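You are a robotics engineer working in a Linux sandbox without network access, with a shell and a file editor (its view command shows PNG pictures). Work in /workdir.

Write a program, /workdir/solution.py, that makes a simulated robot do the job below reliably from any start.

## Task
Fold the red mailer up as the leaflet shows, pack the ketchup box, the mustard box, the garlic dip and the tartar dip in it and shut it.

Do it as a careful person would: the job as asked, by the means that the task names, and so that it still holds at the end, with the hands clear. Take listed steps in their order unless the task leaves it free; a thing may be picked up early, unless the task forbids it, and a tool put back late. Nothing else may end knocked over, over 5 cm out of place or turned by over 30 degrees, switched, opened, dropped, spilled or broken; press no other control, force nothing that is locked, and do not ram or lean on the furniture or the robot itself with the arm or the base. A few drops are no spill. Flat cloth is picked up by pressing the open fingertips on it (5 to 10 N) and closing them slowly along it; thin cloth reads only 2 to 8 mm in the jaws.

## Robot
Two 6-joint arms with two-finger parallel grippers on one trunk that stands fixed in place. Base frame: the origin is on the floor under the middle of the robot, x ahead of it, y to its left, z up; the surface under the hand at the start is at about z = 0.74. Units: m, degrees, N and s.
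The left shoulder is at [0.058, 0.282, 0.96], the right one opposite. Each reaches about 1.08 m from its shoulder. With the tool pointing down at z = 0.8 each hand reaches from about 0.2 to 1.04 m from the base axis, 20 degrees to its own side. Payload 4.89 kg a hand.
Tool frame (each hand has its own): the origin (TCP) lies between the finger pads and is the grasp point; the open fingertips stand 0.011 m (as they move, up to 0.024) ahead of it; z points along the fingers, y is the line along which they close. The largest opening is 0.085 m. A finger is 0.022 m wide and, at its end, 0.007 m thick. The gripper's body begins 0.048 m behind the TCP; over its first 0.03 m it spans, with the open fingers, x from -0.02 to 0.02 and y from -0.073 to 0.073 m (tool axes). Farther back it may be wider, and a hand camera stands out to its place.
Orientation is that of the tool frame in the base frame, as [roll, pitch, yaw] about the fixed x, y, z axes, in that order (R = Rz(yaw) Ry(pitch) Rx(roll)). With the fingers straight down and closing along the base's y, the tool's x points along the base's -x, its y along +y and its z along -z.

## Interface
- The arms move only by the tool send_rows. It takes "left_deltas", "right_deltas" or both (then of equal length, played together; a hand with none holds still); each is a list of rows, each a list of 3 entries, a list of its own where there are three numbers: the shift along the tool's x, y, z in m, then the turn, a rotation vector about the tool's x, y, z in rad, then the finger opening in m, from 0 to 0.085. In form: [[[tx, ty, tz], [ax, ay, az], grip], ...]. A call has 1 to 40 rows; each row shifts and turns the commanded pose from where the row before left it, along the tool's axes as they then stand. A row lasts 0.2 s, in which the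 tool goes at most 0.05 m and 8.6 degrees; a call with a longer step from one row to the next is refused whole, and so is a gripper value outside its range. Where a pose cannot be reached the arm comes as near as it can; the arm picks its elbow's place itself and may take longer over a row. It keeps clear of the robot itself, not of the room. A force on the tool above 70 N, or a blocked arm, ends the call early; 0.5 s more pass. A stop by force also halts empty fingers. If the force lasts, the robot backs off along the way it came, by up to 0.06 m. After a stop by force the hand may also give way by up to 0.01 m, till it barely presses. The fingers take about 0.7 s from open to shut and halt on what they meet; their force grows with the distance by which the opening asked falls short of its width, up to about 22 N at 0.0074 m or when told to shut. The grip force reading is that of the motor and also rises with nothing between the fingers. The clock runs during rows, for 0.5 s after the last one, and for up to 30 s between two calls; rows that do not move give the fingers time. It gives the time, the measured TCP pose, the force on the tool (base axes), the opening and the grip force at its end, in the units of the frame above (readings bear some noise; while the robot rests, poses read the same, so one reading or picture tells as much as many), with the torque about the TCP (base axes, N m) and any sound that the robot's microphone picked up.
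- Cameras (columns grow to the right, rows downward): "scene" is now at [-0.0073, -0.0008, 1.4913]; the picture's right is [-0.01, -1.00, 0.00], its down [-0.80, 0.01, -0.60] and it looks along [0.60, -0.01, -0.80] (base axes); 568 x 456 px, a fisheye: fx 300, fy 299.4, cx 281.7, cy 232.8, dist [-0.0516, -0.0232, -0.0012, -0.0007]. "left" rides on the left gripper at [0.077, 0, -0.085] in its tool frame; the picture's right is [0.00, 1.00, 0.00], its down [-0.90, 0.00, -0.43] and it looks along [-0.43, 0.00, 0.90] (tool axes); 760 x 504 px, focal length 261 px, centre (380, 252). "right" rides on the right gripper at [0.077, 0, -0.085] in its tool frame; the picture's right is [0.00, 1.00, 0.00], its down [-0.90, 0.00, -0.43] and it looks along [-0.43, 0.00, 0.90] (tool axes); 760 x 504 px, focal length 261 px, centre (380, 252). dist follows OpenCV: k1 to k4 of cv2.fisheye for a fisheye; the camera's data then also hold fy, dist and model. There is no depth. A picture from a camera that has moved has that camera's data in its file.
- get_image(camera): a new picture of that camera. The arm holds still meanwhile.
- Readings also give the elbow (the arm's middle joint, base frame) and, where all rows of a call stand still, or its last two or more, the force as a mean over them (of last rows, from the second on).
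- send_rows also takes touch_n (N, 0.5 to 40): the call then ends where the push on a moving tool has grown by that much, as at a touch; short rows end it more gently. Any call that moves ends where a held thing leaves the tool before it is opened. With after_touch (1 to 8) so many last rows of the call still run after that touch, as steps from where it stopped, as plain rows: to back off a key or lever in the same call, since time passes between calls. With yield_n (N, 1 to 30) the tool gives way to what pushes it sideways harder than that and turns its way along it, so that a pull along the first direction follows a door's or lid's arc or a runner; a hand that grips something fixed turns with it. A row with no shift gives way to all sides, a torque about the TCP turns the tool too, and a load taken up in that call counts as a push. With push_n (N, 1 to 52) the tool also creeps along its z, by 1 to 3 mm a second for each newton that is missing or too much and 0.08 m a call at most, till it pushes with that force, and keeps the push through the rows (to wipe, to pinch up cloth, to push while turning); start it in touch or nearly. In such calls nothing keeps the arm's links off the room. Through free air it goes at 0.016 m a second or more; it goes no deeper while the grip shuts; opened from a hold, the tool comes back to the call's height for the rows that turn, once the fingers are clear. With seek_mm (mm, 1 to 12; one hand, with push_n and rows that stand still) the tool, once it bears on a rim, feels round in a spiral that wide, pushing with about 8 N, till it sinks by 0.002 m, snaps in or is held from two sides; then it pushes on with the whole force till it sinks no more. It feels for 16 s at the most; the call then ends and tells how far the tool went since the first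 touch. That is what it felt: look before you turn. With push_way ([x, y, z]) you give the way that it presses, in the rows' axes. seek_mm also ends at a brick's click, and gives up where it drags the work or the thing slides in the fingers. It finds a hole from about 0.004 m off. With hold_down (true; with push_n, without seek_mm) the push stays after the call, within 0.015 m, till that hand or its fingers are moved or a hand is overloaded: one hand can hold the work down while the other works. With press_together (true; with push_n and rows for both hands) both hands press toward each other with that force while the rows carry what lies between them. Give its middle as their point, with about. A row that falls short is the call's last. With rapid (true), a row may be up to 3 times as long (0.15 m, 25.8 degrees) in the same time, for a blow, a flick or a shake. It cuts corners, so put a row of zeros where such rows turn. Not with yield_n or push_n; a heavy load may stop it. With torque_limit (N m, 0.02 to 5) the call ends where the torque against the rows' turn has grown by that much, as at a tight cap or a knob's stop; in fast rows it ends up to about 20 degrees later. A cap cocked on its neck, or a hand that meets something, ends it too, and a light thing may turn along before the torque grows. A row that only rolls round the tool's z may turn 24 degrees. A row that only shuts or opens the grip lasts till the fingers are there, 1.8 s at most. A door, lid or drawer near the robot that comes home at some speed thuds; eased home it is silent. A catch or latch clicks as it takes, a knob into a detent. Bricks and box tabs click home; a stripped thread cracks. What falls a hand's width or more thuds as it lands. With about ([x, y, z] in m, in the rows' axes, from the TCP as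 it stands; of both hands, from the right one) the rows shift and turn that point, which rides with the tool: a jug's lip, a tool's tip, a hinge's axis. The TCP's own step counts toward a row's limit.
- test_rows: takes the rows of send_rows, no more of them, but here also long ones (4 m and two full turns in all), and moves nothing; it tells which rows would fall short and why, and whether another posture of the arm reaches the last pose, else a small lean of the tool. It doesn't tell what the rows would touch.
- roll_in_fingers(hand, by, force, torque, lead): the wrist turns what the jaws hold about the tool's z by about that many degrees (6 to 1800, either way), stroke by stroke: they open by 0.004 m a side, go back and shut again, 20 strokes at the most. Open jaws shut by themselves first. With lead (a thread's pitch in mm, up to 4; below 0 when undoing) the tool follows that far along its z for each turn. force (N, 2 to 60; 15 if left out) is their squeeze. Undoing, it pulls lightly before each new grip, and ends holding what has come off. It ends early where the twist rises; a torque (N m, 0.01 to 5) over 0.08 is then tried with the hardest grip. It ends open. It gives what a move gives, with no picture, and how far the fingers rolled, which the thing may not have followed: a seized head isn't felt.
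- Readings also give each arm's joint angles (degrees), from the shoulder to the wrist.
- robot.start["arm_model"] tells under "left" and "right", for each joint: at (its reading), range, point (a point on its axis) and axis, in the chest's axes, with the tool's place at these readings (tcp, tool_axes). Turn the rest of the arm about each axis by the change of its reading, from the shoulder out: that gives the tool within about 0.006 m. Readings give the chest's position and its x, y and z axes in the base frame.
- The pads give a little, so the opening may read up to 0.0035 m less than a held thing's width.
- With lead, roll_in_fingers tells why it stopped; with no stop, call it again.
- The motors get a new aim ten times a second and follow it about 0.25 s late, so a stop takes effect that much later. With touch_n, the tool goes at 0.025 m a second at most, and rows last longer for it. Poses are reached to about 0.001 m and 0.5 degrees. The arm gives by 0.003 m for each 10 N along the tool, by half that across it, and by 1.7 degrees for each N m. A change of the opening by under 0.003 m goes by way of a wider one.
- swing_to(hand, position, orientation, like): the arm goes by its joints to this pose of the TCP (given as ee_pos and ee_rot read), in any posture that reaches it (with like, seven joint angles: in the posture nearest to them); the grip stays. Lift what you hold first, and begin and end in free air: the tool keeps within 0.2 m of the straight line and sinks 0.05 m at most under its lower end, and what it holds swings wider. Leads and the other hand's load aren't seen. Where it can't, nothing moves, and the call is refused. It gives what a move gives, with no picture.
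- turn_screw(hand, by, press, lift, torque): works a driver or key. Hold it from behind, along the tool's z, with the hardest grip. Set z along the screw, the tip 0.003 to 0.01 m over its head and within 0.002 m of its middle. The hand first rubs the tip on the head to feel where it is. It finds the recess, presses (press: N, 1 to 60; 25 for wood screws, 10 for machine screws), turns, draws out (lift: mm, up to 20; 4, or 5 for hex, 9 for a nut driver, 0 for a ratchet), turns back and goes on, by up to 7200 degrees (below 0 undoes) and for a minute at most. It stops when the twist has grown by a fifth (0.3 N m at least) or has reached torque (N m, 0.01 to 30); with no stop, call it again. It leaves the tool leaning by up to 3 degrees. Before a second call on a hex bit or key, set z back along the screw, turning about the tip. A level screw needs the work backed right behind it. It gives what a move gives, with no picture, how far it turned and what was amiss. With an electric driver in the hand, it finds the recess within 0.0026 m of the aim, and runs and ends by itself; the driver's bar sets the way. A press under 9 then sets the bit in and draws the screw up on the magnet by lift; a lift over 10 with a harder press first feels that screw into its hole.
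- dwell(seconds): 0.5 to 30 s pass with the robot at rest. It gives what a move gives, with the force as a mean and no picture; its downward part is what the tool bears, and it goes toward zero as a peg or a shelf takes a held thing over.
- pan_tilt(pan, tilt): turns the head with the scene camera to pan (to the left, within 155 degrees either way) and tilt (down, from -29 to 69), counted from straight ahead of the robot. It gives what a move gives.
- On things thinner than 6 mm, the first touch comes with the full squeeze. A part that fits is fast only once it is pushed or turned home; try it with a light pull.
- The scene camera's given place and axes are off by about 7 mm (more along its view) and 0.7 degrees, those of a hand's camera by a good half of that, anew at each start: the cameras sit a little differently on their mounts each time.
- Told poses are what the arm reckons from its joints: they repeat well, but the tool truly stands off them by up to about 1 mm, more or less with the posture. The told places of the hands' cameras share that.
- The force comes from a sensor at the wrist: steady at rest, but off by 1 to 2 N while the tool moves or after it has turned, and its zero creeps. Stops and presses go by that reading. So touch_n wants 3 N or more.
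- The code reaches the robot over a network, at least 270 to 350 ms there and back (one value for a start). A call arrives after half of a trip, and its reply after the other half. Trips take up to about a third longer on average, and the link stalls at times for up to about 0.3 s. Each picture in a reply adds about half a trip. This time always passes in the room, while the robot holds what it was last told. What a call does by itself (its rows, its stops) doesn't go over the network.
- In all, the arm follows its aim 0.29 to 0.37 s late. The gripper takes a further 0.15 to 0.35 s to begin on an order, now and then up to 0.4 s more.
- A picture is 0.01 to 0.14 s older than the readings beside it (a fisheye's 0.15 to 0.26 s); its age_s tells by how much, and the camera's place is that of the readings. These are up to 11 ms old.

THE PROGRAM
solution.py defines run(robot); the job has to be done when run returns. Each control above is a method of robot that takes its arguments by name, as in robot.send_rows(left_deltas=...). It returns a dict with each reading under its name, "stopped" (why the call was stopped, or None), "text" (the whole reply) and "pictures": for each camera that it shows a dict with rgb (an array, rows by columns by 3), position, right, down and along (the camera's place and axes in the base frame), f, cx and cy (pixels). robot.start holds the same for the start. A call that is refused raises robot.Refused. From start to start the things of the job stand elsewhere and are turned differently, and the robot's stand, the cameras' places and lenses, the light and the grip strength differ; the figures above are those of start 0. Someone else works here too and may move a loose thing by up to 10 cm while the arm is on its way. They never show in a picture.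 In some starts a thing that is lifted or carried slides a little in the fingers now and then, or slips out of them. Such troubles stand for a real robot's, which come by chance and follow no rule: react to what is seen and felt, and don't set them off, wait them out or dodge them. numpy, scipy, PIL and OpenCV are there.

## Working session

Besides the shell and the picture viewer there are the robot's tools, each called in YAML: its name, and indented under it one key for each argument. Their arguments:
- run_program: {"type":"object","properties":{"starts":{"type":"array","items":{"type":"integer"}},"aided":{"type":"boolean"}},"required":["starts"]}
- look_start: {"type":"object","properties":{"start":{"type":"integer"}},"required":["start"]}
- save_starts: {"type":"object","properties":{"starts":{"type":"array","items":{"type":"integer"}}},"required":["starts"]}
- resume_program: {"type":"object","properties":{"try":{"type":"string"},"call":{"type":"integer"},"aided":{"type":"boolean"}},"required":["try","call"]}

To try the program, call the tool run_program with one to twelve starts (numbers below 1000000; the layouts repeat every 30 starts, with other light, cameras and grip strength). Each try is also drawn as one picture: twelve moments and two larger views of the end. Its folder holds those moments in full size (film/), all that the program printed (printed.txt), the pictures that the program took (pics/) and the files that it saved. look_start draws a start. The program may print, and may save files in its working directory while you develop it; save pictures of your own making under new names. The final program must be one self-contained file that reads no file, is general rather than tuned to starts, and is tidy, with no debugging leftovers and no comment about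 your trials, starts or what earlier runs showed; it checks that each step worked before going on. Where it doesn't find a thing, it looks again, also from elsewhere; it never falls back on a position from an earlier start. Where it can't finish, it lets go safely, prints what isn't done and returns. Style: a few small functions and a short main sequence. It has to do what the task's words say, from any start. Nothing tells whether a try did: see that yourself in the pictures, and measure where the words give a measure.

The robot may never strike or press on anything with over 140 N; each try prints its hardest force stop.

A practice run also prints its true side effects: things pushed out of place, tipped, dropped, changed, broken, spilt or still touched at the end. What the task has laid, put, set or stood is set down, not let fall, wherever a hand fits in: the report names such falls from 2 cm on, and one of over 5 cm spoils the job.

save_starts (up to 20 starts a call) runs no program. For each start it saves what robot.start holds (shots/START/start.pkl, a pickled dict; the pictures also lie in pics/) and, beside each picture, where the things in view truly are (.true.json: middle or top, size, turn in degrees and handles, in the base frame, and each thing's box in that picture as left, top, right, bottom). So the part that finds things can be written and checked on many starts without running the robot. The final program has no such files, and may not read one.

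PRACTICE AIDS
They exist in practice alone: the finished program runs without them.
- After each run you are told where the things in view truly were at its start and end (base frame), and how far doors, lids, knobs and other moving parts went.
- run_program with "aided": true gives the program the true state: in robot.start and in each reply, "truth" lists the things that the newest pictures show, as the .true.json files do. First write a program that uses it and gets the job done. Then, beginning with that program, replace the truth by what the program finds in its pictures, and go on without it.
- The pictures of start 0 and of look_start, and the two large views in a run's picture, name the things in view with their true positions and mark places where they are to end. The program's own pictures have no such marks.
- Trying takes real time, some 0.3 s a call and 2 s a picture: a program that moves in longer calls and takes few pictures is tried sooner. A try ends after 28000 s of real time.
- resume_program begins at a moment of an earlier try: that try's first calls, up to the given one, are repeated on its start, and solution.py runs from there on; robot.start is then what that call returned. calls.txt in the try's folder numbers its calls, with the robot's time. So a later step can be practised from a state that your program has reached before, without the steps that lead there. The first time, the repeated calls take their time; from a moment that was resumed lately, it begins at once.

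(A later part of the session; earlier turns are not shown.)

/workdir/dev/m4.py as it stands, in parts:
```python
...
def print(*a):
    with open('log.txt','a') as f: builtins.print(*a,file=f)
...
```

```bash
cd /workdir && sed -n 520,900p solution.py
```

```text
    def cost(place):
        way = [start + t * (place + BALANCE - start) + rim @ turn(UP, blank['yaw'] * (1 - t)).T
               for t in np.linspace(0.2, 1, 9)]
        tight = [crowding(points[points[:, 0] > place[0] - 100], 25) for points in way]
        fingers = place + np.array([(-160, -80, 0), (385, 0, 0), (0, 280, 0), (0, -280, 0), (125, -260, 0)])
        return max(tight) + 3 * np.mean(tight) + 2 * crowding(fingers, 30) + np.linalg.norm(place - (460, 220, 0)) / 10

    # Far to the left, the right arm has little room between the left shoulder and the end of its reach.
    return min((np.array([x, y, 0]) for x in range(450, 571, 10) for y in range(150, 331, 10)
                if 450 + (y - 260) * 0.5 <= x <= 490 + (330 - y) * 1.2), key=cost)


def caging(h, corner, shift, by):
    """A hand's way: down into its inside corner of the blank, along with the blank, and out again."""
    spot = corner * OUT[h][1]
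    apart, wide = turn(UP, by / 2) @ unit(spot), np.sign(spot) * 9
    # Tilted both ways, the fingertips glide on one corner and do not snag.
    cage = Tip(spot + UP * 1.2, leaning(apart, -10, apart) @ turn(U, 7))
    down = [cage + wide + UP * z for z in (120, 14, 0)]
    along = [Tip(BALANCE + shift * t + turn(UP, by * t) @ (cage.p - BALANCE), cage.R) for t in np.linspace(0, 1, 16)]
    return down + along + [along[-1] + turn(UP, by) @ wide + UP * z for z in (4, 120)]


def slide_blank(rig, goal, yaw):
    """Cages the blank between shut fingertips in two opposite inside corners and slides its BALANCE to the goal."""
    frame, origin = rig.frame()
    shift, by = frame.T @ (goal - origin) * (1, 1, 0) - BALANCE, wrap(yaw - rig.mailer['yaw'])
    corners = [U * u + V * v for u in (82.5, -82.5) for v in (181, -181)]
    corner = max(corners, key=lambda c: turn(UP, yaw - by / 2) @ c @ (1, 6, 0))
    ways = {h: caging(h, corner, shift, by) for h in HANDS}
    rig.move({h: ways[h][:2] for h in HANDS})
    confirm(rig, 'scene')
    rig.move({h: ways[h][2:4] for h in HANDS}, speed=25)
    rig.move({h: ways[h][3:-2] for h in HANDS}, speed=50)
    rig.move({h: ways[h][-2:] for h in HANDS})


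def lay_out(rig):
    """Brings the flat blank to its work place."""
    views = survey(rig)
    place, yaw = work_place(views, rig.mailer), rig.mailer['yaw']
    frame, origin = rig.frame()
    start = origin + frame @ BALANCE
    for t in np.linspace(0, 1, int(abs(yaw) / 56) + 2)[1:]:
        slide_blank(rig, start + t * (place + BALANCE - start), yaw * (1 - t))
        survey(rig)
    calibrate(rig)
    if np.hypot(rig.mailer['x'] - place[0], rig.mailer['y'] - place[1]) > 20 or abs(rig.mailer['yaw']) > 8:
        raise Failed('the blank did not follow the fingers')


# ---------------------------------------------------------------- folding the walls

def hold(rig, h, tip, force=36):
    """Pins the card at that pose with shut fingers; the arm is a spring of about 3 N a mm."""
    rig.move({h: [tip + UP * 100, tip + UP * 14]})
    confirm(rig, OTHER[h])
    wanted = rig.force(h)[2] + force
    rig.move({h: tip + UP * (-force / 3)}, speed=25)
    rig.move({h: rig.at(h) + UP * np.clip((rig.force(h)[2] - wanted) / 3, -5, 5)}, speed=25)


def let_go(rig, *hands):
    rig.move({h: rig.at(h) + UP * max(30, 115 - rig.at(h).p[2]) for h in hands})


def on_face(point, normal, R):
    """Shut fingers whose side lies against a panel at that point."""
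    return Tip(point + normal * (1.5 + abs(normal @ R[:, :2]) @ (11, 4.4)), R)


def raised(out, a):
    return out * cos(a) + UP * sin(a)


def skim(rig, h, tip, inward):
    """Sets the fingertips beside the card, just clear of the table, whose height they first feel on the card."""
    rig.move({h: tip + inward + UP * 8}, speed=40)
    sag = rig.at(h).p[2] - rig.measured(h).p[2]
    rig.move({h: tip + inward}, speed=25)
    rise = rig.measured(h).p[2] - tip.p[2] + sag - 2
    rig.move({h: [tip + inward + UP * 7, tip + UP * 7, tip + UP * rise]}, speed=30)
    return rise


def lift_edge(rig, h, hinge, out, length, camera, bite, to=90):
    """Presses a fingertip on the cut edge of a flat panel and takes it up by friction."""
    R = leaning(out, -1, camera)

    def at(r, z):
        return Tip(hinge + out * (r + 11) + UP * (z + 0.2), R)

    rig.move({h: [at(length + 7, 100), at(length - 15, 14)]})
    z = skim(rig, h, at(length + 6, 0), out * -26)
    idle, r = rig.force(h), length - bite / 3.2
    for _ in range(4):
        rig.move({h: at(r, z)}, speed=15)
        lacking = bite - (rig.force(h) - idle) @ out
        if lacking < 1.5 or r < length - 9:
            break
        r -= lacking / 2.8
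    angles = np.r_[2, 5:30:5, 30:to + 1:10]
    radii = r - np.interp(angles, (10, 30, 60), (0, 1.2, 2))
    arc = [at(r * cos(a) + 1.5 * sin(a), 1.5 + r * sin(a) - 1.5 * cos(a)) for a, r in zip(angles, radii)]
    rig.move({h: arc}, speed=50)
    rig.move({h: [at(10, length + 20), at(70, length + 20)]})


def overfold(rig, h, hinge, out, R, start, to):
    """Pushes a wall far past upright, so that it springs back to about upright."""
    def at(a):
        return on_face(hinge + UP * 1.5 + raised(out, a) * 55, raised(out, a - 90), R)

    rig.move({h: [at(a) for a in np.linspace(start, 130, 11)]}, speed=100)
    rig.move({h: [at(a) for a in np.linspace(140, to, 4)]}, speed=50)
    rig.move({h: [at(a) for a in np.linspace(to - 10, 65, 8)]}, speed=100)


def lift_flap(rig):
    """Bends the tuck flap up, which lets a finger under the lid."""
    hold(rig, 'right', Tip(U * 160 + UP * 6.5, leaning(unit((-2, -1, 0)), 35, -V)), 26)
    lift_edge(rig, 'left', U * 264.9, U, 62.5, -U, bite=13, to=100)
    let_go(rig, *HANDS)


def fold_back(rig):
    """Hooks the lid up under its flap, then pushes the back wall over from behind."""
    def hook(a):
        r = np.interp(a, (3.5, 8, 12, 18, 25, 90), (227, 222, 216, 212, 210, 206))
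        return Tip((77.5, 80, -8.5) + raised(U, a) * r, leaning(V, 50, -U))

    hold(rig, 'right', Tip(np.array([-30, -10, 6.5]), leaning(unit((-2, -1, 0)), 35, -V)), 24)
    if rig.mailer['back'] < 20:
        rig.move({'left': [hook(3.5) + (-60, 130, 130), hook(3.5) + (0, 35, 30)]})
        rig.move({'left': [hook(3.5) + V * 35] + [hook(a) for a in (3.5, 8, 12, 18, *range(25, 111, 5))]}, speed=100)
        rig.move({'left': [hook(110) + (0, 30, 30), hook(110) + (100, 130, 30)]})
    R = leaning(U, 5, V)
    rig.move({'left': [Tip(np.array(p), R) for p in ((310, 230, 100), (318, 50, 25))]})
    overfold(rig, 'left', U * 66.5 + V * 50, U, leaning(U, 40, V), 25, 168)
    rig.move({'left': [Tip(np.array(p), R) for p in ((250, 50, 100), (230, 230, 200))],
              'right': rig.at('right') + UP * 40})


def hold_for_front(rig, v):
    hold(rig, 'left', Tip(np.array([20, v, 5.5]), leaning(V, 35, -U - V * 0.2)), 40)


def lift_front(rig):
    hold_for_front(rig, -42)
    lift_edge(rig, 'right', U * -66.5 - V * 80, -U, 69, -U, bite=13)
    let_go(rig, *HANDS)


def fold_front(rig):
    hold_for_front(rig, -5)
    rig.move({'right': [Tip(np.array([-150, -85, z]), DOWN) for z in (110, 35)]})
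    overfold(rig, 'right', U * -66.5 - V * 85, -U, leaning(-U, 10, -U), 40, 170)
    let_go(rig, *HANDS)


def hold_floor(rig, h):
    hold(rig, h, Tip(OUT[h] * 50 + UP * 4.9, leaning(OUT[h], 10, OUT[h])))


def fold_ears(rig, h):
    """Sweeps the two ears on a hand's side far in, so that they spring back to about square."""
    out = OUT[h]

    def at(end, a):
        R = turn(np.cross(end, UP), 15) @ leaning(out, np.interp(a, (50, 110), (50, 25)), -U)
        point = end * 66.5 + out * 105 + UP * 15 + (out * cos(a) - end * sin(a)) * 43
        return on_face(point, end * cos(a) + out * sin(a), R)

    hold_floor(rig, OTHER[h])
    for name, end in (('front', -U), ('back', U)):
        if rig.mailer[f'{h} {name} ear'] < 65:
            first = Tip(end * 130 + out * 148 + UP * 15, at(end, 0).R)
            way_in = [first + (out * 45 + UP * 80 - end * 130), first + (out * 45 + UP * 40), first + out * 30, first]
            rig.move({h: way_in + [at(end, a) for a in range(0, 91, 15)]}, speed=150)
            rig.move({h: [at(end, a) for a in range(105, 166, 15)]}, speed=100)
            rig.move({h: [at(end, a) for a in (145, 125, 100, 75)] + [at(end, 75) + (out * 30 + UP * 70)]})
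    let_go(rig, *HANDS)


def lift_inner(rig, h):
    hold_floor(rig, OTHER[h])
    lift_edge(rig, h, OUT[h] * 184, OUT[h], 67, OUT[h], bite=10)
    let_go(rig, *HANDS)


def raise_outer(rig, h):
    """Grips the inner wall upright and carries the outer wall up by it."""
    out = OUT[h]

    def at(v, z, w):
        return Tip(out * v + UP * z, DOWN, w)

    hold_floor(rig, OTHER[h])
    rig.move({h: [at(212, 90, 70), at(212, 24, 70), at(190, 40, 60), at(184, 48, 20), at(184, 48, 0)]}, speed=150)
    rig.move({h: [at(108.3, 42, 0) + raised(out, a) * 75.7 for a in range(10, 81, 10)]}, speed=70)
    rig.grip([h], 20)
    rig.move({h: [at(160, 135, 65), at(200, 150, 65)]}, speed=80)
    let_go(rig, OTHER[h])


def steady_end_walls(rig, h):
    """Presses a side's two ears down between the jaws, which draws the front and back walls upright."""
    def at(z, w, u=0):
        return Tip(U * u + OUT[h] * 109 + UP * z, axes(-UP, OUT[h]), w)

    behind = np.interp(rig.mailer['back'], (40, 60), (33, 0))
    rig.move({h: [at(130, 85, behind), at(82, 85, behind)]})
    confirm(rig, OTHER[h])
    closing = [at(75, 85), at(74, 75), at(70, 55), at(65, 40), at(61, 32), at(58, 32)]
    rig.move({h: [at(75, 85, behind), *closing]}, speed=10)


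def on_wall(h, u):
    """Shut fingertips across the top of a rolled side wall."""
    return Tip(U * u + OUT[h] * 112.5 + UP * 72, leaning(U, 6, -OUT[h]))


def seat_side(rig, h):
    hold(rig, h, on_wall(h, 0), 28)
    let_go(rig, h)


def roll_side(rig, h):
    """Creases the inner wall over the ears, forks both walls upright and presses the tabs into their slots."""
    out, other = OUT[h], OTHER[h]

    def thumb(v, z):
        return Tip(out * v + UP * z + raised(out, -25) * 5, leaning(out, 25, -U))

    def fork(v, z, lean, w):
        return Tip(out * v + UP * z - raised(out, -lean) * w / 2, leaning(out, lean, -U), w)

    def pinch(v, z, w):
        return Tip(U * 5 + out * v + UP * z, leaning(-U, 22, -U), w)

    if rig.mailer[f'{other} outer'] > 80:
        hold_floor(rig, other)
    else:
        steady_end_walls(rig, other)
    rig.move({h: [thumb(*p) for p in ((260, 110), (230, 48), (180, 54), (150, 74), (125, 82), (108, 85))]}, speed=150)
    rig.move({h: [thumb(*p) for p in ((99, 85), (95, 82), (92, 77), (90.3, 71.5), (90, 66.5))]}, speed=25)
    rig.move({h: [thumb(92, 80), thumb(110, 100), thumb(200, 110)]}, speed=150)
    scoop = (250, 80), (230, 38), (190, 38), (160, 46), (130, 52), (111.5, 55)
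    rig.move({h: [fork(v, z, 45, 60) for v, z in scoop]}, speed=100)
    rig.move({h: [fork(111, 55, 20, 55), fork(110, 50, 0, 47), fork(110, 35, 0, 40)]}, speed=40, spin=30)
    if rig.force(h)[2] > 30:
        raise Failed('the inner wall does not come down')
    rig.move({other: [rig.at(other) + UP * 120, rig.at(other) + (UP * 140 - out * 120)]}, speed=120)
    rig.move({h: [pinch(91, 33, 40), pinch(95, 25, 30), pinch(100, 20, 20), pinch(104, 20, 10)]}, speed=20, spin=20)
    rig.grip([h], 0)
    rig.grip([h], 6)
    clicks = rig.clicks
    for z in (8, 4, 1, *range(-2, -15, -2)):
        rig.move({h: pinch(104, z, 6)}, speed=20)
        if rig.clicks >= clicks + 2 or rig.force(h)[2] > 52:
            break
    rig.move({h: pinch(104, 13, 6)}, speed=30)
    w = 40 if rig.clicks > clicks else 85
    rig.grip([h], w)
    rig.move({h: pinch(104, 115, w)}, speed=80)


# ---------------------------------------------------------------- packing

def sauce(colour, height, length, width=None):
    outline = ([(u * length / 2, v * width / 2) for u, v in ((-1, -1), (-1, 1), (1, 1), (1, -1))] if width else
               [(length / 2 * cos(a), length / 2 * sin(a)) for a in range(0, 360, 18)])
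    return Shape({'body': (None, None, outline)}, height, colour, stride=6)


# Each sauce: its shape, its width in the jaws, and its place in the mailer.
SAUCES = {'ketchup box': (sauce('red', 20, 75, 50), 50, (2, -33)),
          'mustard box': (sauce('yellow', 21, 110, 28), 28, (4, 22)),
          'garlic dip': (sauce('green', 16, 52), 51.5, (34, 34)),
          'tartar dip': (sauce('blue', 16, 52), 51.5, (-25, 34))}
SAUCE_SLACK = {'x': 10, 'y': 10, 'z': 8, 'yaw': 8}
TOP_IN_TRAY = TABLE + 28.5
GRIP_DEPTH = 12.5
CLEAR_OF_WALL = -180
LOOKOUTS = (0, -400), (0, -540), (-110, -470), (-90, -300), (0, -190), (0, -50), (110, -330), (110, -470), (30, -680)


def blobs(view, shape):
    """Rough states of all the patches of a sauce's colour and size."""
    mask = np.uint8(sample(view.colour[shape.colour], view.project(GROUND + UP * 22), -1) > 0)
    area = cv2.contourArea(np.float32(shape.panels['body'][2]))
    for patch in cv2.findContours(cv2.dilate(mask, np.ones((2, 2))), cv2.RETR_EXTERNAL, cv2.CHAIN_APPROX_NONE)[0]:
        (x, y), (a, b), yaw = cv2.minAreaRect(np.float32(GROUND[patch[:, 0, 1], patch[:, 0, 0], :2]))
        if 0.6 < a * b / area < 2.5:
            yield {'x': x, 'y': y, 'z': TOP_IN_TRAY, 'yaw': yaw + 90 * (b > a)}


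def labelled(view, shape, item):
    """Whether lettering shows on its top. Glare hides it, and the leaflet's drawings have none."""
    middle = np.array([(u, v, 0) for u in np.linspace(-0.6, 0.6, 21) for v in np.linspace(-0.5, 0.5, 13)])
    middle[:, :2] *= np.max(shape.panels['body'][2], 0)
    pixels = view.project([item[k] for k in 'xyz'] + middle @ turn(UP, item['yaw']).T)
    return np.log(sample(np.mean(view.camera['rgb'], -1), pixels, 0) + 10).std() > 0.11


def find_sauce(rig, shape):
    """Looks from one place after another, beside the mailer and above it, till two views agree on the sauce."""
    views, found = [], []
    for u, v in LOOKOUTS:
        rig.move({'right': Tip(np.array([u, v, 280]), DOWN, 85)})
        views.append(rig.view('right').without(MAILER, rig.mailer))
        for pair in ([view, views[-1]] for view in views[:-1]):
            for blob in (blob for view in pair for blob in blobs(view, shape)):
                item = fit(shape, pair, blob, SAUCE_SLACK, (8, 5, 3))
                if 12 < item['z'] - TABLE < 55:
                    doubt = 0 if all(labelled(view, shape, item) for view in pair) else 0.25
                    found.append((agreement(shape, pair, item) - doubt, item, pair))
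        best, item, pair = max(found, key=lambda f: f[0], default=(0, None, None))
        if best > 0.89 - 0.03 * len(views):
            # A side in the shade makes it seem lower; only the close view may put it under the tray's height.
            item['z'] = max(item['z'], TOP_IN_TRAY)
            return fit(shape, pair, item, {**SAUCE_SLACK, 'z': 0}, (12, 8, 5, 3)), pair
    raise Failed('it is not in sight')


def grasp_at(rig, item, w):
    """The grip across a sauce, with the wrist leaning toward the hand's camera."""
    frame, origin = rig.frame()
    camera = turn(UP, wrap(item['yaw'] - rig.mailer['yaw'], 180)) @ -U
    top = frame.T @ ([item[k] for k in 'xyz'] - origin)
    return Tip(top - UP * GRIP_DEPTH, leaning(camera, item.get('lean', 0), camera), w)


def choose_grasp(rig, shape, item, view):
    """The sauce with the turn and the lean of a grip within reach. A lean keeps the hand off the lid."""
    yaws = [item['yaw']]
    if len(shape.panels['body'][2]) > 4:
        yaws = [rig.mailer['yaw'] + a for a in (0, 30, -30, 60, -60, 85, -85)]
        yaws.sort(key=lambda yaw: clutter(view, shape, item, yaw))
    for trial in ({**item, 'yaw': yaw, 'lean': lean} for lean in (10, 2, -6) for yaw in yaws):
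        grasp = grasp_at(rig, trial, 60)
        if rig.reaches('right', [grasp + UP * 200, grasp + (-10, 0, -5)]):
            return trial
    raise Failed('it is out of reach')


def lower(rig, tip):
    """Takes the right hand down to a pose, feeling its way, and gives how far above it the hand ended."""
    rig.move({'right': tip}, speed=25, touch=5)
    return rig.at('right').p[2] - tip.p[2]


def drag(rig, top, by):
    """Slides a sauce along with shut fingertips pressed on its top."""
    rig.move({'right': top + UP * 12}, speed=60)
    lower(rig, top + UP * -16)
    pressed = rig.at('right') + UP * -2
    rig.move({'right': [pressed, pressed + by, pressed + by + UP * 12]}, speed=25)


def draw_off_wall(rig, grasp):
    """Draws a sauce that lies beside the mailer away from it, to where the open hand has room."""
    top = Tip(grasp.p + (10, 3, GRIP_DEPTH + 4), leaning(unit((-1, -2, 0)), 25, -U))
    rig.move({'right': [top.back(200), top.back(40)]})
    drag(rig, top, V * (CLEAR_OF_WALL - 20 - grasp.p[1]))
    let_go(rig, 'right')


def draw_off_neighbour(rig, grasp):
    """Feels which finger has landed on a neighbour, and draws the sauce away from that side."""
    idle = np.array(rig.reply['right_ft_torque'])
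    rig.move({'right': rig.at('right') + UP * -3}, speed=25)
    away = grasp.R[:, 1] * 15 * np.sign((rig.reply['right_ft_torque'] - idle) @ rig.aim['right'].R[:, 0])
    rig.move({'right': rig.at('right') + UP * 30}, speed=60)
    rig.grip(['right'], 0)
    drag(rig, replace(grasp, w=0) + UP * GRIP_DEPTH, away)


def pick(rig, shape, width, item, views):
    grasp = grasp_at(rig, item, width + 15)
```

```bash
cd /workdir && sed -n 900,1180p solution.py
```

```text
    grasp = grasp_at(rig, item, width + 15)
    if CLEAR_OF_WALL < grasp.p[1] < -110:
        draw_off_wall(rig, grasp)
        raise Failed('it lies against the mailer')
    rig.move({'right': [grasp + UP * 200, grasp + UP * (32 if abs(grasp.p[1]) > 150 else 85)]})
    close = rig.view('right')
    item = fit(shape, [*views, close], item, SAUCE_SLACK, (20, 12, 8, 5, 3))
    if agreement(shape, [close], item, 5) < 0.45:
        raise Failed('it has been moved')
    grasp = grasp_at(rig, item, width + 15)
    rig.move({'right': grasp + UP * 24}, speed=60)
    short = lower(rig, grasp)
    if short > 7:
        draw_off_neighbour(rig, grasp)
        raise Failed('something is in the way of the fingers')
    # A grip that reads too wide has caught the tray's rim as well, and is taken again higher up.
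    for rise in (0, 3, 6, 8)[int(short > 0.1):]:
        rig.move({'right': grasp + UP * rise}, speed=25)
        rig.grip(['right'], width, squeeze=True)
        if rig.at('right').w < width + 1.5:
            return grasp.p - rig.at('right').p
        rig.grip(['right'], grasp.w)
    raise Failed('the jaws catch something else with it')


def clutter(view, shape, item, yaw):
    """How much of other sauces shows where the fingers would go down beside a dip."""
    spots = [(u, side * v, 0) for u in (-14, 0, 14) for v in (36, 46) for side in (1, -1)]
    pixels = view.project([item[k] for k in 'xyz'] + np.array(spots) @ turn(UP, yaw).T)
    return sum((sample(c, pixels, -1) > 0).sum() for k, c in view.colour.items() if k not in ('wood', shape.colour))


def slippage(rig, shape, offset):
    """Where the grip point of the held sauce now is from the fingertips."""
    frame, origin = rig.frame()
    held = rig.at('right')
    x, y, z = origin + frame @ (held.p + offset + UP * GRIP_DEPTH)
    views = [rig.view('right')]
    item = {'x': x, 'y': y, 'z': z, 'yaw': rig.mailer['yaw']}
    item = fit(shape, views, item, {'x': 8, 'y': 1, 'z': 4}, (24, 14, 7, 4))
    seen = (grasp_at(rig, item, 0).p - held.p) * (1, 0, 1)
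    distinct = shape.colour != MAILER.colour and agreement(shape, views, item, 5) > 0.4
    return seen if distinct and np.linalg.norm(seen - offset) > 6 else offset


def set_down(rig, spot):
    """Lowers the held sauce till it stands and lets it go."""
    rig.move({'right': [spot + UP * 82, spot + UP * 30]}, speed=80)
    if lower(rig, spot + UP * -5) > 32:
        raise Failed('something is under it')
    rig.move({'right': rig.at('right') + UP * 1.5}, speed=40)
    rig.grip(['right'], spot.w + 7)
    rig.move({'right': [rig.at('right') + UP * z for z in (5, 20, 110)]}, speed=120)


def pack(rig, name):
    """Takes a sauce from wherever it lies to its place in the mailer."""
    shape, width, place = SAUCES[name]
    item, views = find_sauce(rig, shape)
    item = choose_grasp(rig, shape, item, views[0])
    offset = pick(rig, shape, width, item, views)
    home = rig.at('right')
    spot = Tip(np.array([*place, 23.5 - GRIP_DEPTH]), leaning(-U, item['lean'], -U), home.w, True)
    offset = spot.R @ home.R.T @ offset
    try:
        beside = replace(spot, p=np.array([0, -190, 62])) if home.p[1] < -190 else home + UP * 48
        rig.move({'right': [home + UP * 48, beside, beside + UP * 40, spot + UP * 92]}, speed=120)
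        confirm(rig, 'left')
        set_down(rig, spot + -slippage(rig, shape, offset))
    except Failed:
        if rig.holds('right'):
            rig.move({'right': [rig.at('right') + UP * 60, home + UP * 110]})
            set_down(rig, home)
        raise


def make_room(rig):
    """Pushes the two boxes together and aside, but not into the way of the lid's wing."""
    def at(v, z):
        return Tip(np.array([3, v, z]), leaning(-U, 10, -U))

    rig.move({'right': [at(56, 130), at(56, 35)]})
    lower(rig, at(56, 10))
    rig.move({'right': rig.at('right') + V * -56}, speed=40)
    rig.move({'right': [rig.at('right') + (0, 5, z) for z in (3, 110)]})


def is_packed(rig, name):
    """Whether the sauce shows on the mailer's floor: by its colour, or by its label if it is red itself."""
    rig.grip(HANDS, 0)
    views, colour = look(rig), SAUCES[name][0].colour
    frame, origin = rig.frame()
    floor = origin + np.array([(u, v, 23) for u in range(-54, 58, 2) for v in range(-92, 93, 2)]) @ frame.T
    maps = [-view.colour[colour] if colour == MAILER.colour else view.colour[colour] for view in views]
    return max(np.mean(sample(m, view.project(floor), -1) > 0) for view, m in zip(views, maps)) > 0.025


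# ---------------------------------------------------------------- shutting

def lid_hinge(mailer):
    return U * 66.5 + UP * 1.5 + raised(U, mailer['back']) * 68.8


def lid_gape(mailer):
    return 180 - mailer['back'] - mailer['lid']


def on_lid(rig, gape):
    point = lid_hinge(rig.mailer) + raised(-U, gape) * 112 + raised(-U, gape + 90) * 1.5
    return Tip(point + (11, 20, 0), leaning(V, 10, -U))


def leave_wing(rig, h):
    rig.grip([h], 14)
    clear = rig.at(h).back(40)
    rig.move({h: clear}, speed=60)
    rig.move({h: [clear + (OUT[h] * 50 + UP * 10), Tip(U * -30 + OUT[h] * 200 + UP * 200, DOWN)]})


def fold_wings(rig):
    """Both hands fold the wings and lead them into the box; the left one then presses the lid to keep them there."""
    m = rig.mailer

    def at(h, gape, fold, w, squeeze=False):
        along = raised(-U, gape)
        across = OUT[h] * cos(fold) + raised(-U, gape - 90) * sin(fold)
        point = lid_hinge(m) + along * 88 + OUT[h] * 97 + across * 36
        return Tip(point, axes(-along * cos(25) - across * sin(25), across), w, squeeze)

    gape = lid_gape(m)
    tipped = min(gape, 80)
    first = {h: at(h, gape, m[f'{h} wing'], 60) for h in HANDS}
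    above = {h: Tip(OUT[h] * 230 + UP * 235, axes(-UP, OUT[h]), 60) for h in HANDS}
    rig.move({h: [above[h], first[h].back(80) + OUT[h] * 15, first[h].back(55)] for h in HANDS})
    confirm(rig, 'scene')
    rig.move({h: [first[h], replace(first[h], w=15), replace(first[h], w=3)] for h in HANDS}, speed=60)
    rig.grip(HANDS, 3, squeeze=True)
    rig.move({h: [at(h, gape + (tipped - gape) * t, 92 * t + m[f'{h} wing'] * (1 - t), 3, True) + UP * 3 * t
                  for t in np.linspace(0, 1, 10)] for h in HANDS}, spin=30)
    # As the lid comes down, the box slides away from the robot and squares up, which leaves the wrists room.
    m.update(x=610, yaw=-2)
    rig.move({h: at(h, 54, 92, 3, True) + UP * 6 for h in HANDS}, speed=40)
    rig.move({h: at(h, 50, 92, 3, True) + UP * 2 for h in HANDS}, speed=20)
    leave_wing(rig, 'left')
    rig.move({'left': [on_lid(rig, 52) + UP * 60, on_lid(rig, 58)]})
    rig.move({'left': on_lid(rig, 52)}, speed=30)
    leave_wing(rig, 'right')
    rig.move({'left': [on_lid(rig, a) for a in np.linspace(48, 18, 9)]}, speed=40)
    rig.move({'left': [on_lid(rig, a) for a in np.linspace(24, 54, 6)] + [on_lid(rig, 54) + UP * 30]}, speed=50)


def on_flap(rig, gape, fold):
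    return lid_hinge(rig.mailer) + raised(-U, gape) * 129.6 + raised(-U, gape - fold) * 30


def lift_lid(rig):
    """Hooks a finger under the flap and lifts the lid till the flap can swing past the front wall."""
    def hook(gape):
        return Tip(on_flap(rig, gape, rig.mailer['flap']) + (0, 75, -8), leaning(V, 65, -U))

    first = hook(lid_gape(rig.mailer) - 8)
    rig.move({'left': [first + (0, 60, 60), first + V * 50]})
    rig.move({'left': [first, hook(30), hook(42), hook(42) + V * 60, hook(42) + (0, 60, 50)]}, speed=60)


def tuck_flap(rig):
    """One hand pins a side wall while the other pushes the flap in behind the front wall."""
    def at(gape, fold):
        return on_face(on_flap(rig, gape, fold) + (3, -25, 0), raised(-U, gape - fold + 90), leaning(-U, 22, V))

    if lid_gape(rig.mailer) < 29:
        lift_lid(rig)
        look(rig, {'lid': 56, 'flap': 42})
    gape, fold = lid_gape(rig.mailer), rig.mailer['flap']
    hold(rig, 'right', on_wall('right', 36), 30)
    rig.move({'left': [at(gape + 3, fold) + UP * 50, at(gape + 6, fold)]})
    rig.move({'left': [at(gape + (35 - gape) * t, fold + (110 - fold) * t) for t in np.linspace(0, 1, 7)]}, speed=40)
    rig.move({'left': [at(28, 110), at(23, 108), at(16, 97)]}, speed=40)
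    rig.move({'left': [rig.at('left') + (-20, 0, z) for z in (5, 65)]})
    rig.move({'right': [rig.at('right') + UP * 30, rig.at('right') + (-30, -40, 110)]})


def press_lid(rig):
    rig.move({'left': on_lid(rig, 32)})
    confirm(rig, 'right')
    rig.move({'left': [on_lid(rig, a) for a in (20, 10, 4, -1)]}, speed=30)
    rig.move({'left': on_lid(rig, 30)}, speed=50)


# ---------------------------------------------------------------- the job

TRIES = 4


def recover(rig):
    """Opens whatever the fingers hold and takes both hands straight out, the lower one last."""
    for h in sorted(HANDS, key=lambda h: -rig.at(h).p[2]):
        w = rig.tcp(h).w
        with suppress(Failed):
            rig.grip([h], w + 12 if 1.5 < w < 70 else w)
        if rig.at(h).p[2] < 190:
            with suppress(Failed):
                rig.move({h: rig.at(h).back(50)}, speed=80)
            with suppress(Failed):
                let_go(rig, h)


def persist(rig, action, *args, worked=None):
    """Repeats an action till a look shows that it worked or, with no such check, till it runs through."""
    for _ in range(TRIES):
        trouble = None
        try:
            action(rig, *args)
        except Failed as failure:
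            trouble = failure
            recover(rig)
        if worked() if worked else not trouble:
            return
    raise Failed(f"{' '.join([action.__name__, *args])}: {trouble or 'it does not stay'}")


def fold(rig, action, *args, usual, least):
    """A folding step: the angles at which it usually leaves the creases, and the least that will do."""
    def worked():
        look(rig, usual)
        return all(rig.mailer[k] >= a for k, a in least.items())

    persist(rig, action, *args, worked=worked)


def both(name, angle):
    return {f'{h} {name}': angle for h in HANDS}


def fold_box(rig):
    rig.move({h: rig.at(h) + UP * max(0, 300 - rig.at(h).p[2]) for h in HANDS})
    persist(rig, lay_out)
    fold(rig, lift_flap, usual={'flap': 48}, least={'flap': 33})
    fold(rig, fold_back, usual={'back': 79, 'lid': -18, 'flap': 38, **both('back ear', -27)}, least={'back': 70})
    fold(rig, lift_front, usual={'front': 42}, least={'front': 28})
    fold(rig, fold_front, usual={'front': 85, **both('front ear', -35)}, least={'front': 75})
    for h, front, back in (('left', 83, 73), ('right', 78, 62)):
        ears = [f'{h} front ear', f'{h} back ear']
        usual = {**dict.fromkeys(ears, 84), 'front': front, 'back': back}
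        fold(rig, fold_ears, h, usual=usual, least=dict.fromkeys(ears, 65))
    for h in HANDS:
        outer, top, inner = f'{h} outer', f'{h} top', f'{h} inner'
        fold(rig, lift_inner, h, usual={inner: 38}, least={inner: 25})
        fold(rig, raise_outer, h, usual={outer: 39, inner: 34}, least={outer: 27})
        fold(rig, roll_side, h, usual={outer: 90, top: 81, inner: 99, 'front': 85, 'back': 84}, least={outer: 83})
    for h in HANDS:
        fold(rig, seat_side, h, usual={f'{h} outer': 90, f'{h} top': 87, f'{h} inner': 93}, least={f'{h} outer': 83})


def pack_sauces(rig):
    for name in SAUCES:
        persist(rig, pack, name, worked=lambda: is_packed(rig, name))
        if name == 'mustard box':
            persist(rig, make_room)


def shut_box(rig):
    fold(rig, fold_wings, usual={'lid': 56, 'back': 86, **both('wing', 88)}, least={'lid': 35, **both('wing', 75)})
    fold(rig, tuck_flap, usual={'lid': 78, 'flap': 92}, least={'lid': 66, 'flap': 75})
    fold(rig, press_lid, usual={'lid': 95, 'flap': 85}, least={'lid': 90, 'flap': 70})


def run(robot):
    rig = Rig(robot)
    to_do = {'folding the mailer up': fold_box, 'packing the sauces': pack_sauces, 'shutting the mailer': shut_box}
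    try:
        for name, stage in list(to_do.items()):
            stage(rig)
            del to_do[name]
        print('The mailer is folded, packed and shut.')
    except Failed as failure:
        recover(rig)
        print(f"Not done: {', '.join(to_do)} ({failure}).")
```

```bash
cd /workdir && ls runs/089_start102 runs/089_start102/pics | head -150; wc -l runs/089_*/calls.txt; head -20 runs/089_start102/calls.txt
```

```text
runs/089_start102:
calls.txt
film
film.png
pics
printed.txt
solution.py

runs/089_start102/pics:
000_left.json
000_left.png
000_right.json
000_right.png
000_scene.json
000_scene.png
005_scene.json
005_scene.png
006_left.json
006_left.png
007_right.json
007_right.png
010_scene.json
010_scene.png
018_scene.json
018_scene.png
019_left.json
019_left.png
020_right.json
020_right.png
023_left.json
023_left.png
024_right.json
024_right.png
027_left.json
027_left.png
028_right.json
028_right.png
031_left.json
031_left.png
032_right.json
032_right.png
033_scene.json
033_scene.png
036_left.json
036_left.png
054_left.json
054_left.png
055_right.json
055_right.png
058_left.json
058_left.png
075_left.json
075_left.png
076_right.json
076_right.png
078_right.json
078_right.png
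095_left.json
095_left.png
096_right.json
096_right.png
099_right.json
099_right.png
110_left.json
110_left.png
111_right.json
111_right.png
113_left.json
113_left.png
127_left.json
127_left.png
128_right.json
128_right.png
130_right.json
130_right.png
144_left.json
144_left.png
145_right.json
145_right.png
147_left.json
147_left.png
162_left.json
162_left.png
163_right.json
163_right.png
165_left.json
165_left.png
175_left.json
175_left.png
177_right.json
177_right.png
179_left.json
179_left.png
198_left.json
198_left.png
199_right.json
199_right.png
202_right.json
202_right.png
215_left.json
215_left.png
216_right.json
216_right.png
218_right.json
218_right.png
228_left.json
228_left.png
229_right.json
229_right.png
231_right.json
231_right.png
256_left.json
256_left.png
258_right.json
258_right.png
260_right.json
260_right.png
265_left.json
265_left.png
266_right.json
266_right.png
268_left.json
268_left.png
274_left.json
274_left.png
275_right.json
275_right.png
277_right.json
277_right.png
279_right.json
279_right.png
282_right.json
282_right.png
295_left.json
295_left.png
296_right.json
296_right.png
298_right.json
298_right.png
300_right.json
300_right.png
303_right.json
303_right.png
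310_left.json
310_left.png
311_right.json
311_right.png
319_left.json
319_left.png
320_right.json
  411 runs/089_start102/calls.txt
  392 runs/089_start103/calls.txt
  364 runs/089_start104/calls.txt
  385 runs/089_start105/calls.txt
  369 runs/089_start106/calls.txt
  389 runs/089_start107/calls.txt
  369 runs/089_start108/calls.txt
  363 runs/089_start109/calls.txt
  371 runs/089_start110/calls.txt
  373 runs/089_start111/calls.txt
  369 runs/089_start112/calls.txt
  371 runs/089_start113/calls.txt
 4526 total
1 1.3 s send_rows
2 4.5 s send_rows
3 6.0 s pan_tilt
4 6.3 s get_image
5 7.1 s get_image
6 7.8 s get_image
7 15.0 s send_rows
8 15.3 s get_image
9 17.9 s send_rows
10 22.1 s send_rows
11 24.0 s send_rows
12 27.8 s send_rows
13 29.1 s pan_tilt
14 29.5 s get_image
15 30.1 s get_image
16 30.9 s get_image
17 38.1 s send_rows
18 38.4 s get_image
19 39.1 s get_image
20 45.3 s send_rows
```

```bash
cd /workdir && cat > packed.py <<'E'
import sys,glob,os
from PIL import Image,ImageDraw
ds=sorted(glob.glob(f'runs/{sys.argv[1]}_*'),key=lambda d:int(d.split('start')[1]))
ims=[]
for d in ds:
    fs=sorted(glob.glob(d+'/pics/*.png'))
    seq=''.join(os.path.basename(f)[4] for f in fs[3:])
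    print(d,seq)
    i=max(k for k,f in enumerate(fs) if 'scene' in f)
    pair=fs[i-2:i]
    W=Image.new('RGB',(600,260))
    W.paste(Image.open(pair[0]).convert('RGB').crop((400,90,700,350)),(0,0))
    W.paste(Image.open(pair[1]).convert('RGB').crop((60,90,360,350)),(300,0))
    ImageDraw.Draw(W).text((3,3),d[5:]+' '+os.path.basename(pair[0]),fill=(255,255,0))
    ims.append(W)
M=Image.new('RGB',(1800,260*((len(ims)+2)//3)))
for i,im in enumerate(ims): M.paste(im,(600*(i%3),260*(i//3)))
M.save('pics/a.png')
E
python packed.py 089; cmp solution.py runs/089_start102/solution.py && echo same
```

```text
runs/089_start102 slrsslrlrlrlrsllrllrrlrrlrllrrlrllrllrllrrlrrlrrlrrlrllrrrrlrrrrlrlrrrrrlrrrrrlrlrrrrlrlrrrrlrlrslrllrrlr
runs/089_start103 slrsslrsslrsslrlrlrlrsllrllrrlrrlrllrrlrllrllrllrrlrrlrrlrrlrllrrrrlrlrrrrrrlrlrrrrlrlrrrrlrlrslrllrrlr
runs/089_start104 slrsslrlrlrlrsllrllrrlrrlrllrrlrllrllrllrrlrrlrrlrrlrllrrrrlrlrrrrlrlrrrrlrlrrrrlrlrslrllrrlr
runs/089_start105 slrsslrlrlrlrsllrllrrlrrlrrlrllrrlrllrllrllrrlrrlrrlrrlrllrrrrlrlrrrrrlrlrrrrlrlrrrrlrlrslrllrrlr
runs/089_start106 slrsslrlrlrlrsllrllrrlrrlrllrrlrllrllrllrrlrrlrrlrrlrllrrrrrlrlrrrrrlrlrrrrlrlrrrrlrlrslrllrrlr
runs/089_start107 slrsslrlrlrlrsllrllrrlrrlrllrrlrllrllrllrrlrrlrrlrrlrllrrrrrrlrlrrrrrrlrrrrrrlrlrrrrlrlrrrrlrlrslrllrrlr
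runs/089_start108 slrsslrlrlrlrsllrllrrlrrlrllrrlrllrllrllrrlrrlrrlrrlrllrrrrlrlrrrrlrlrrrrlrlrrrrlrlrslrllrrlr
runs/089_start109 slrsslrlrlrlrsllrllrrlrrlrllrrlrllrllrllrrlrrlrrlrrlrllrrrrlrlrrrrlrlrrrrlrlrrrrlrlrslrllrrlr
runs/089_start110 slrsslrlrlrlrsllrllrrlrrlrllrrlrllrllrllrrlrrlrrlrrlrllrrrrrlrlrrrrrrlrlrrrrlrlrrrrlrlrslrllrrlr
runs/089_start111 slrsslrlrlrlrsllrllrrlrrlrllrrlrllrllrllrrlrrlrrlrrlrllrrrrrrlrlrrrrrrlrlrrrrrlrlrrrrlrlrslrllrrlr
runs/089_start112 slrsslrlrlrlrsllrllrrlrrlrllrrlrllrllrllrrlrrlrrlrrlrllrrrrlrlrrrrrlrlrrrrrlrlrrrrlrlrslrllrrlr
runs/089_start113 slrsslrlrlrlrsllrllrrlrrlrllrrlrllrllrllrrlrrlrrlrrlrllrrrrrrlrlrrrrrrlrlrrrrlrlrrrrlrlrslrllrrlr
same
```

View /workdir/pics/a.png

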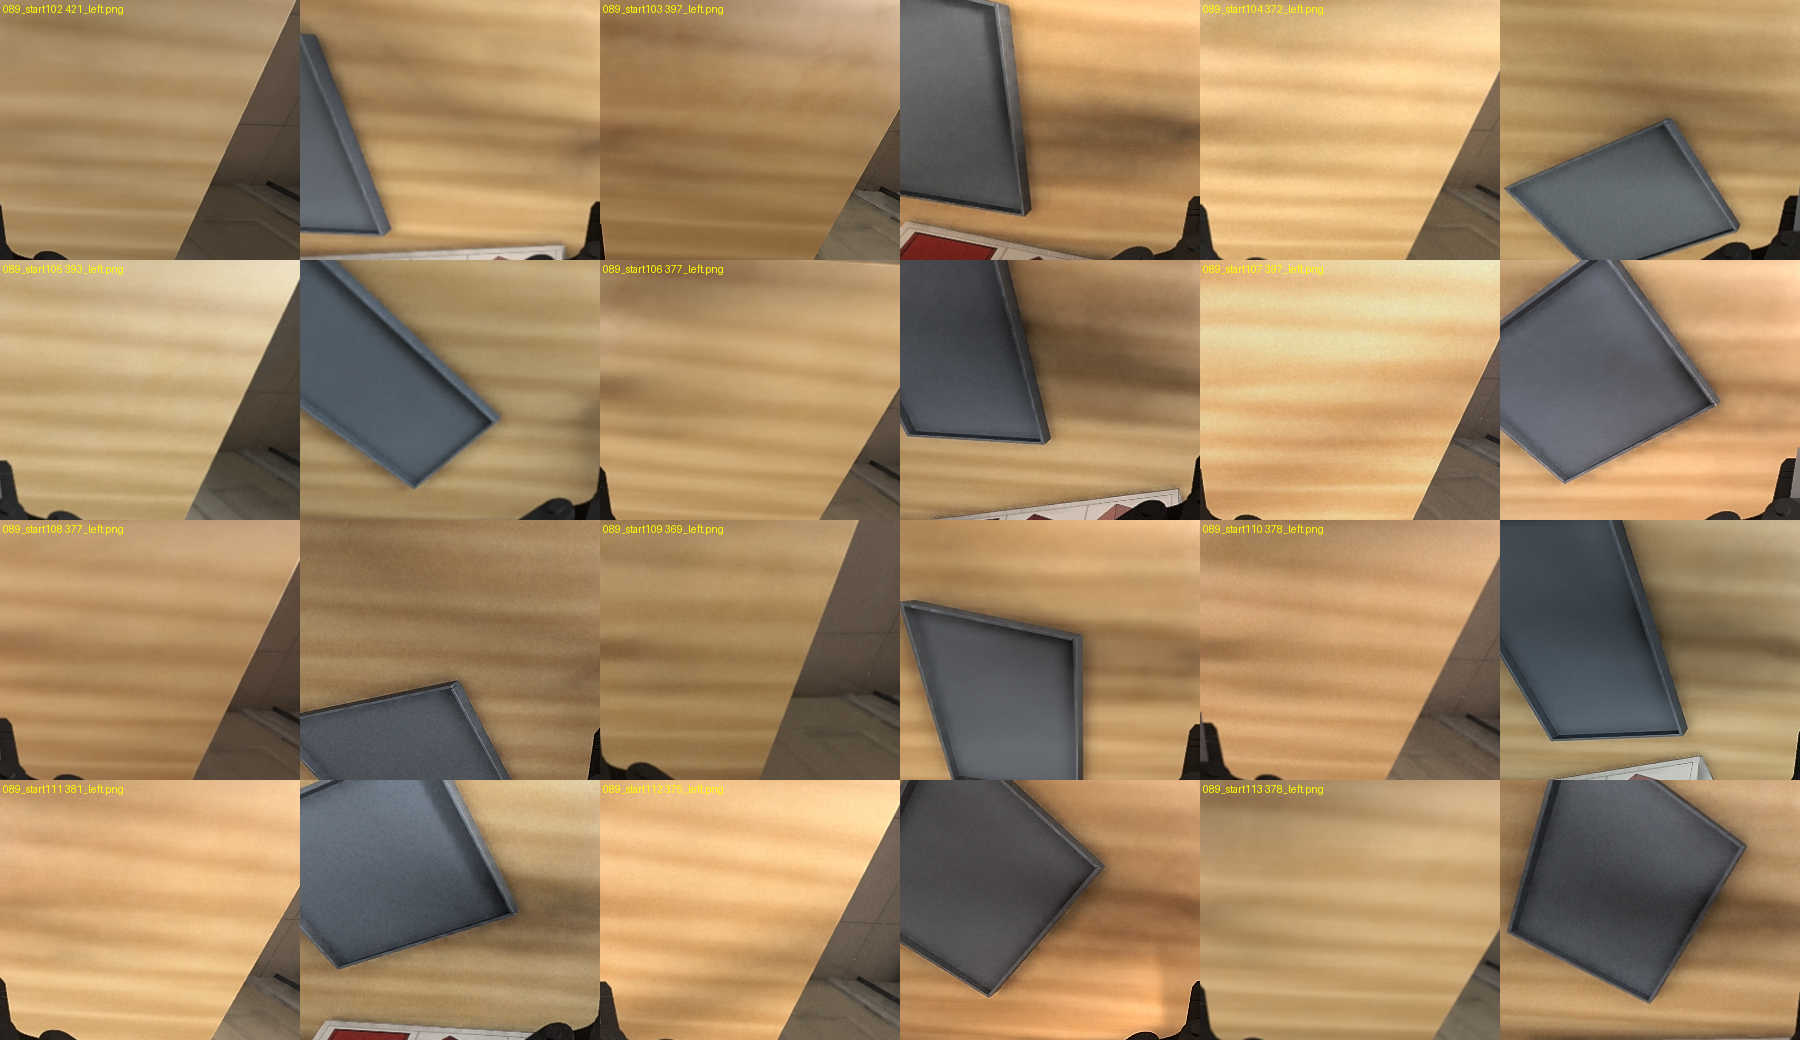

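```bash
cd /workdir && sed -i 's/crop((400,90,700,350))/crop((AAA))/; s/crop((60,90,360,350))/crop((400,90,700,350))/; s/crop((AAA))/crop((60,90,360,350))/' packed.py && sed -i 's/,90,360,350/,60,360,320/; s/,90,700,350/,60,700,320/' packed.py && python packed.py 089 >/dev/null
```

```text
(no output)
```

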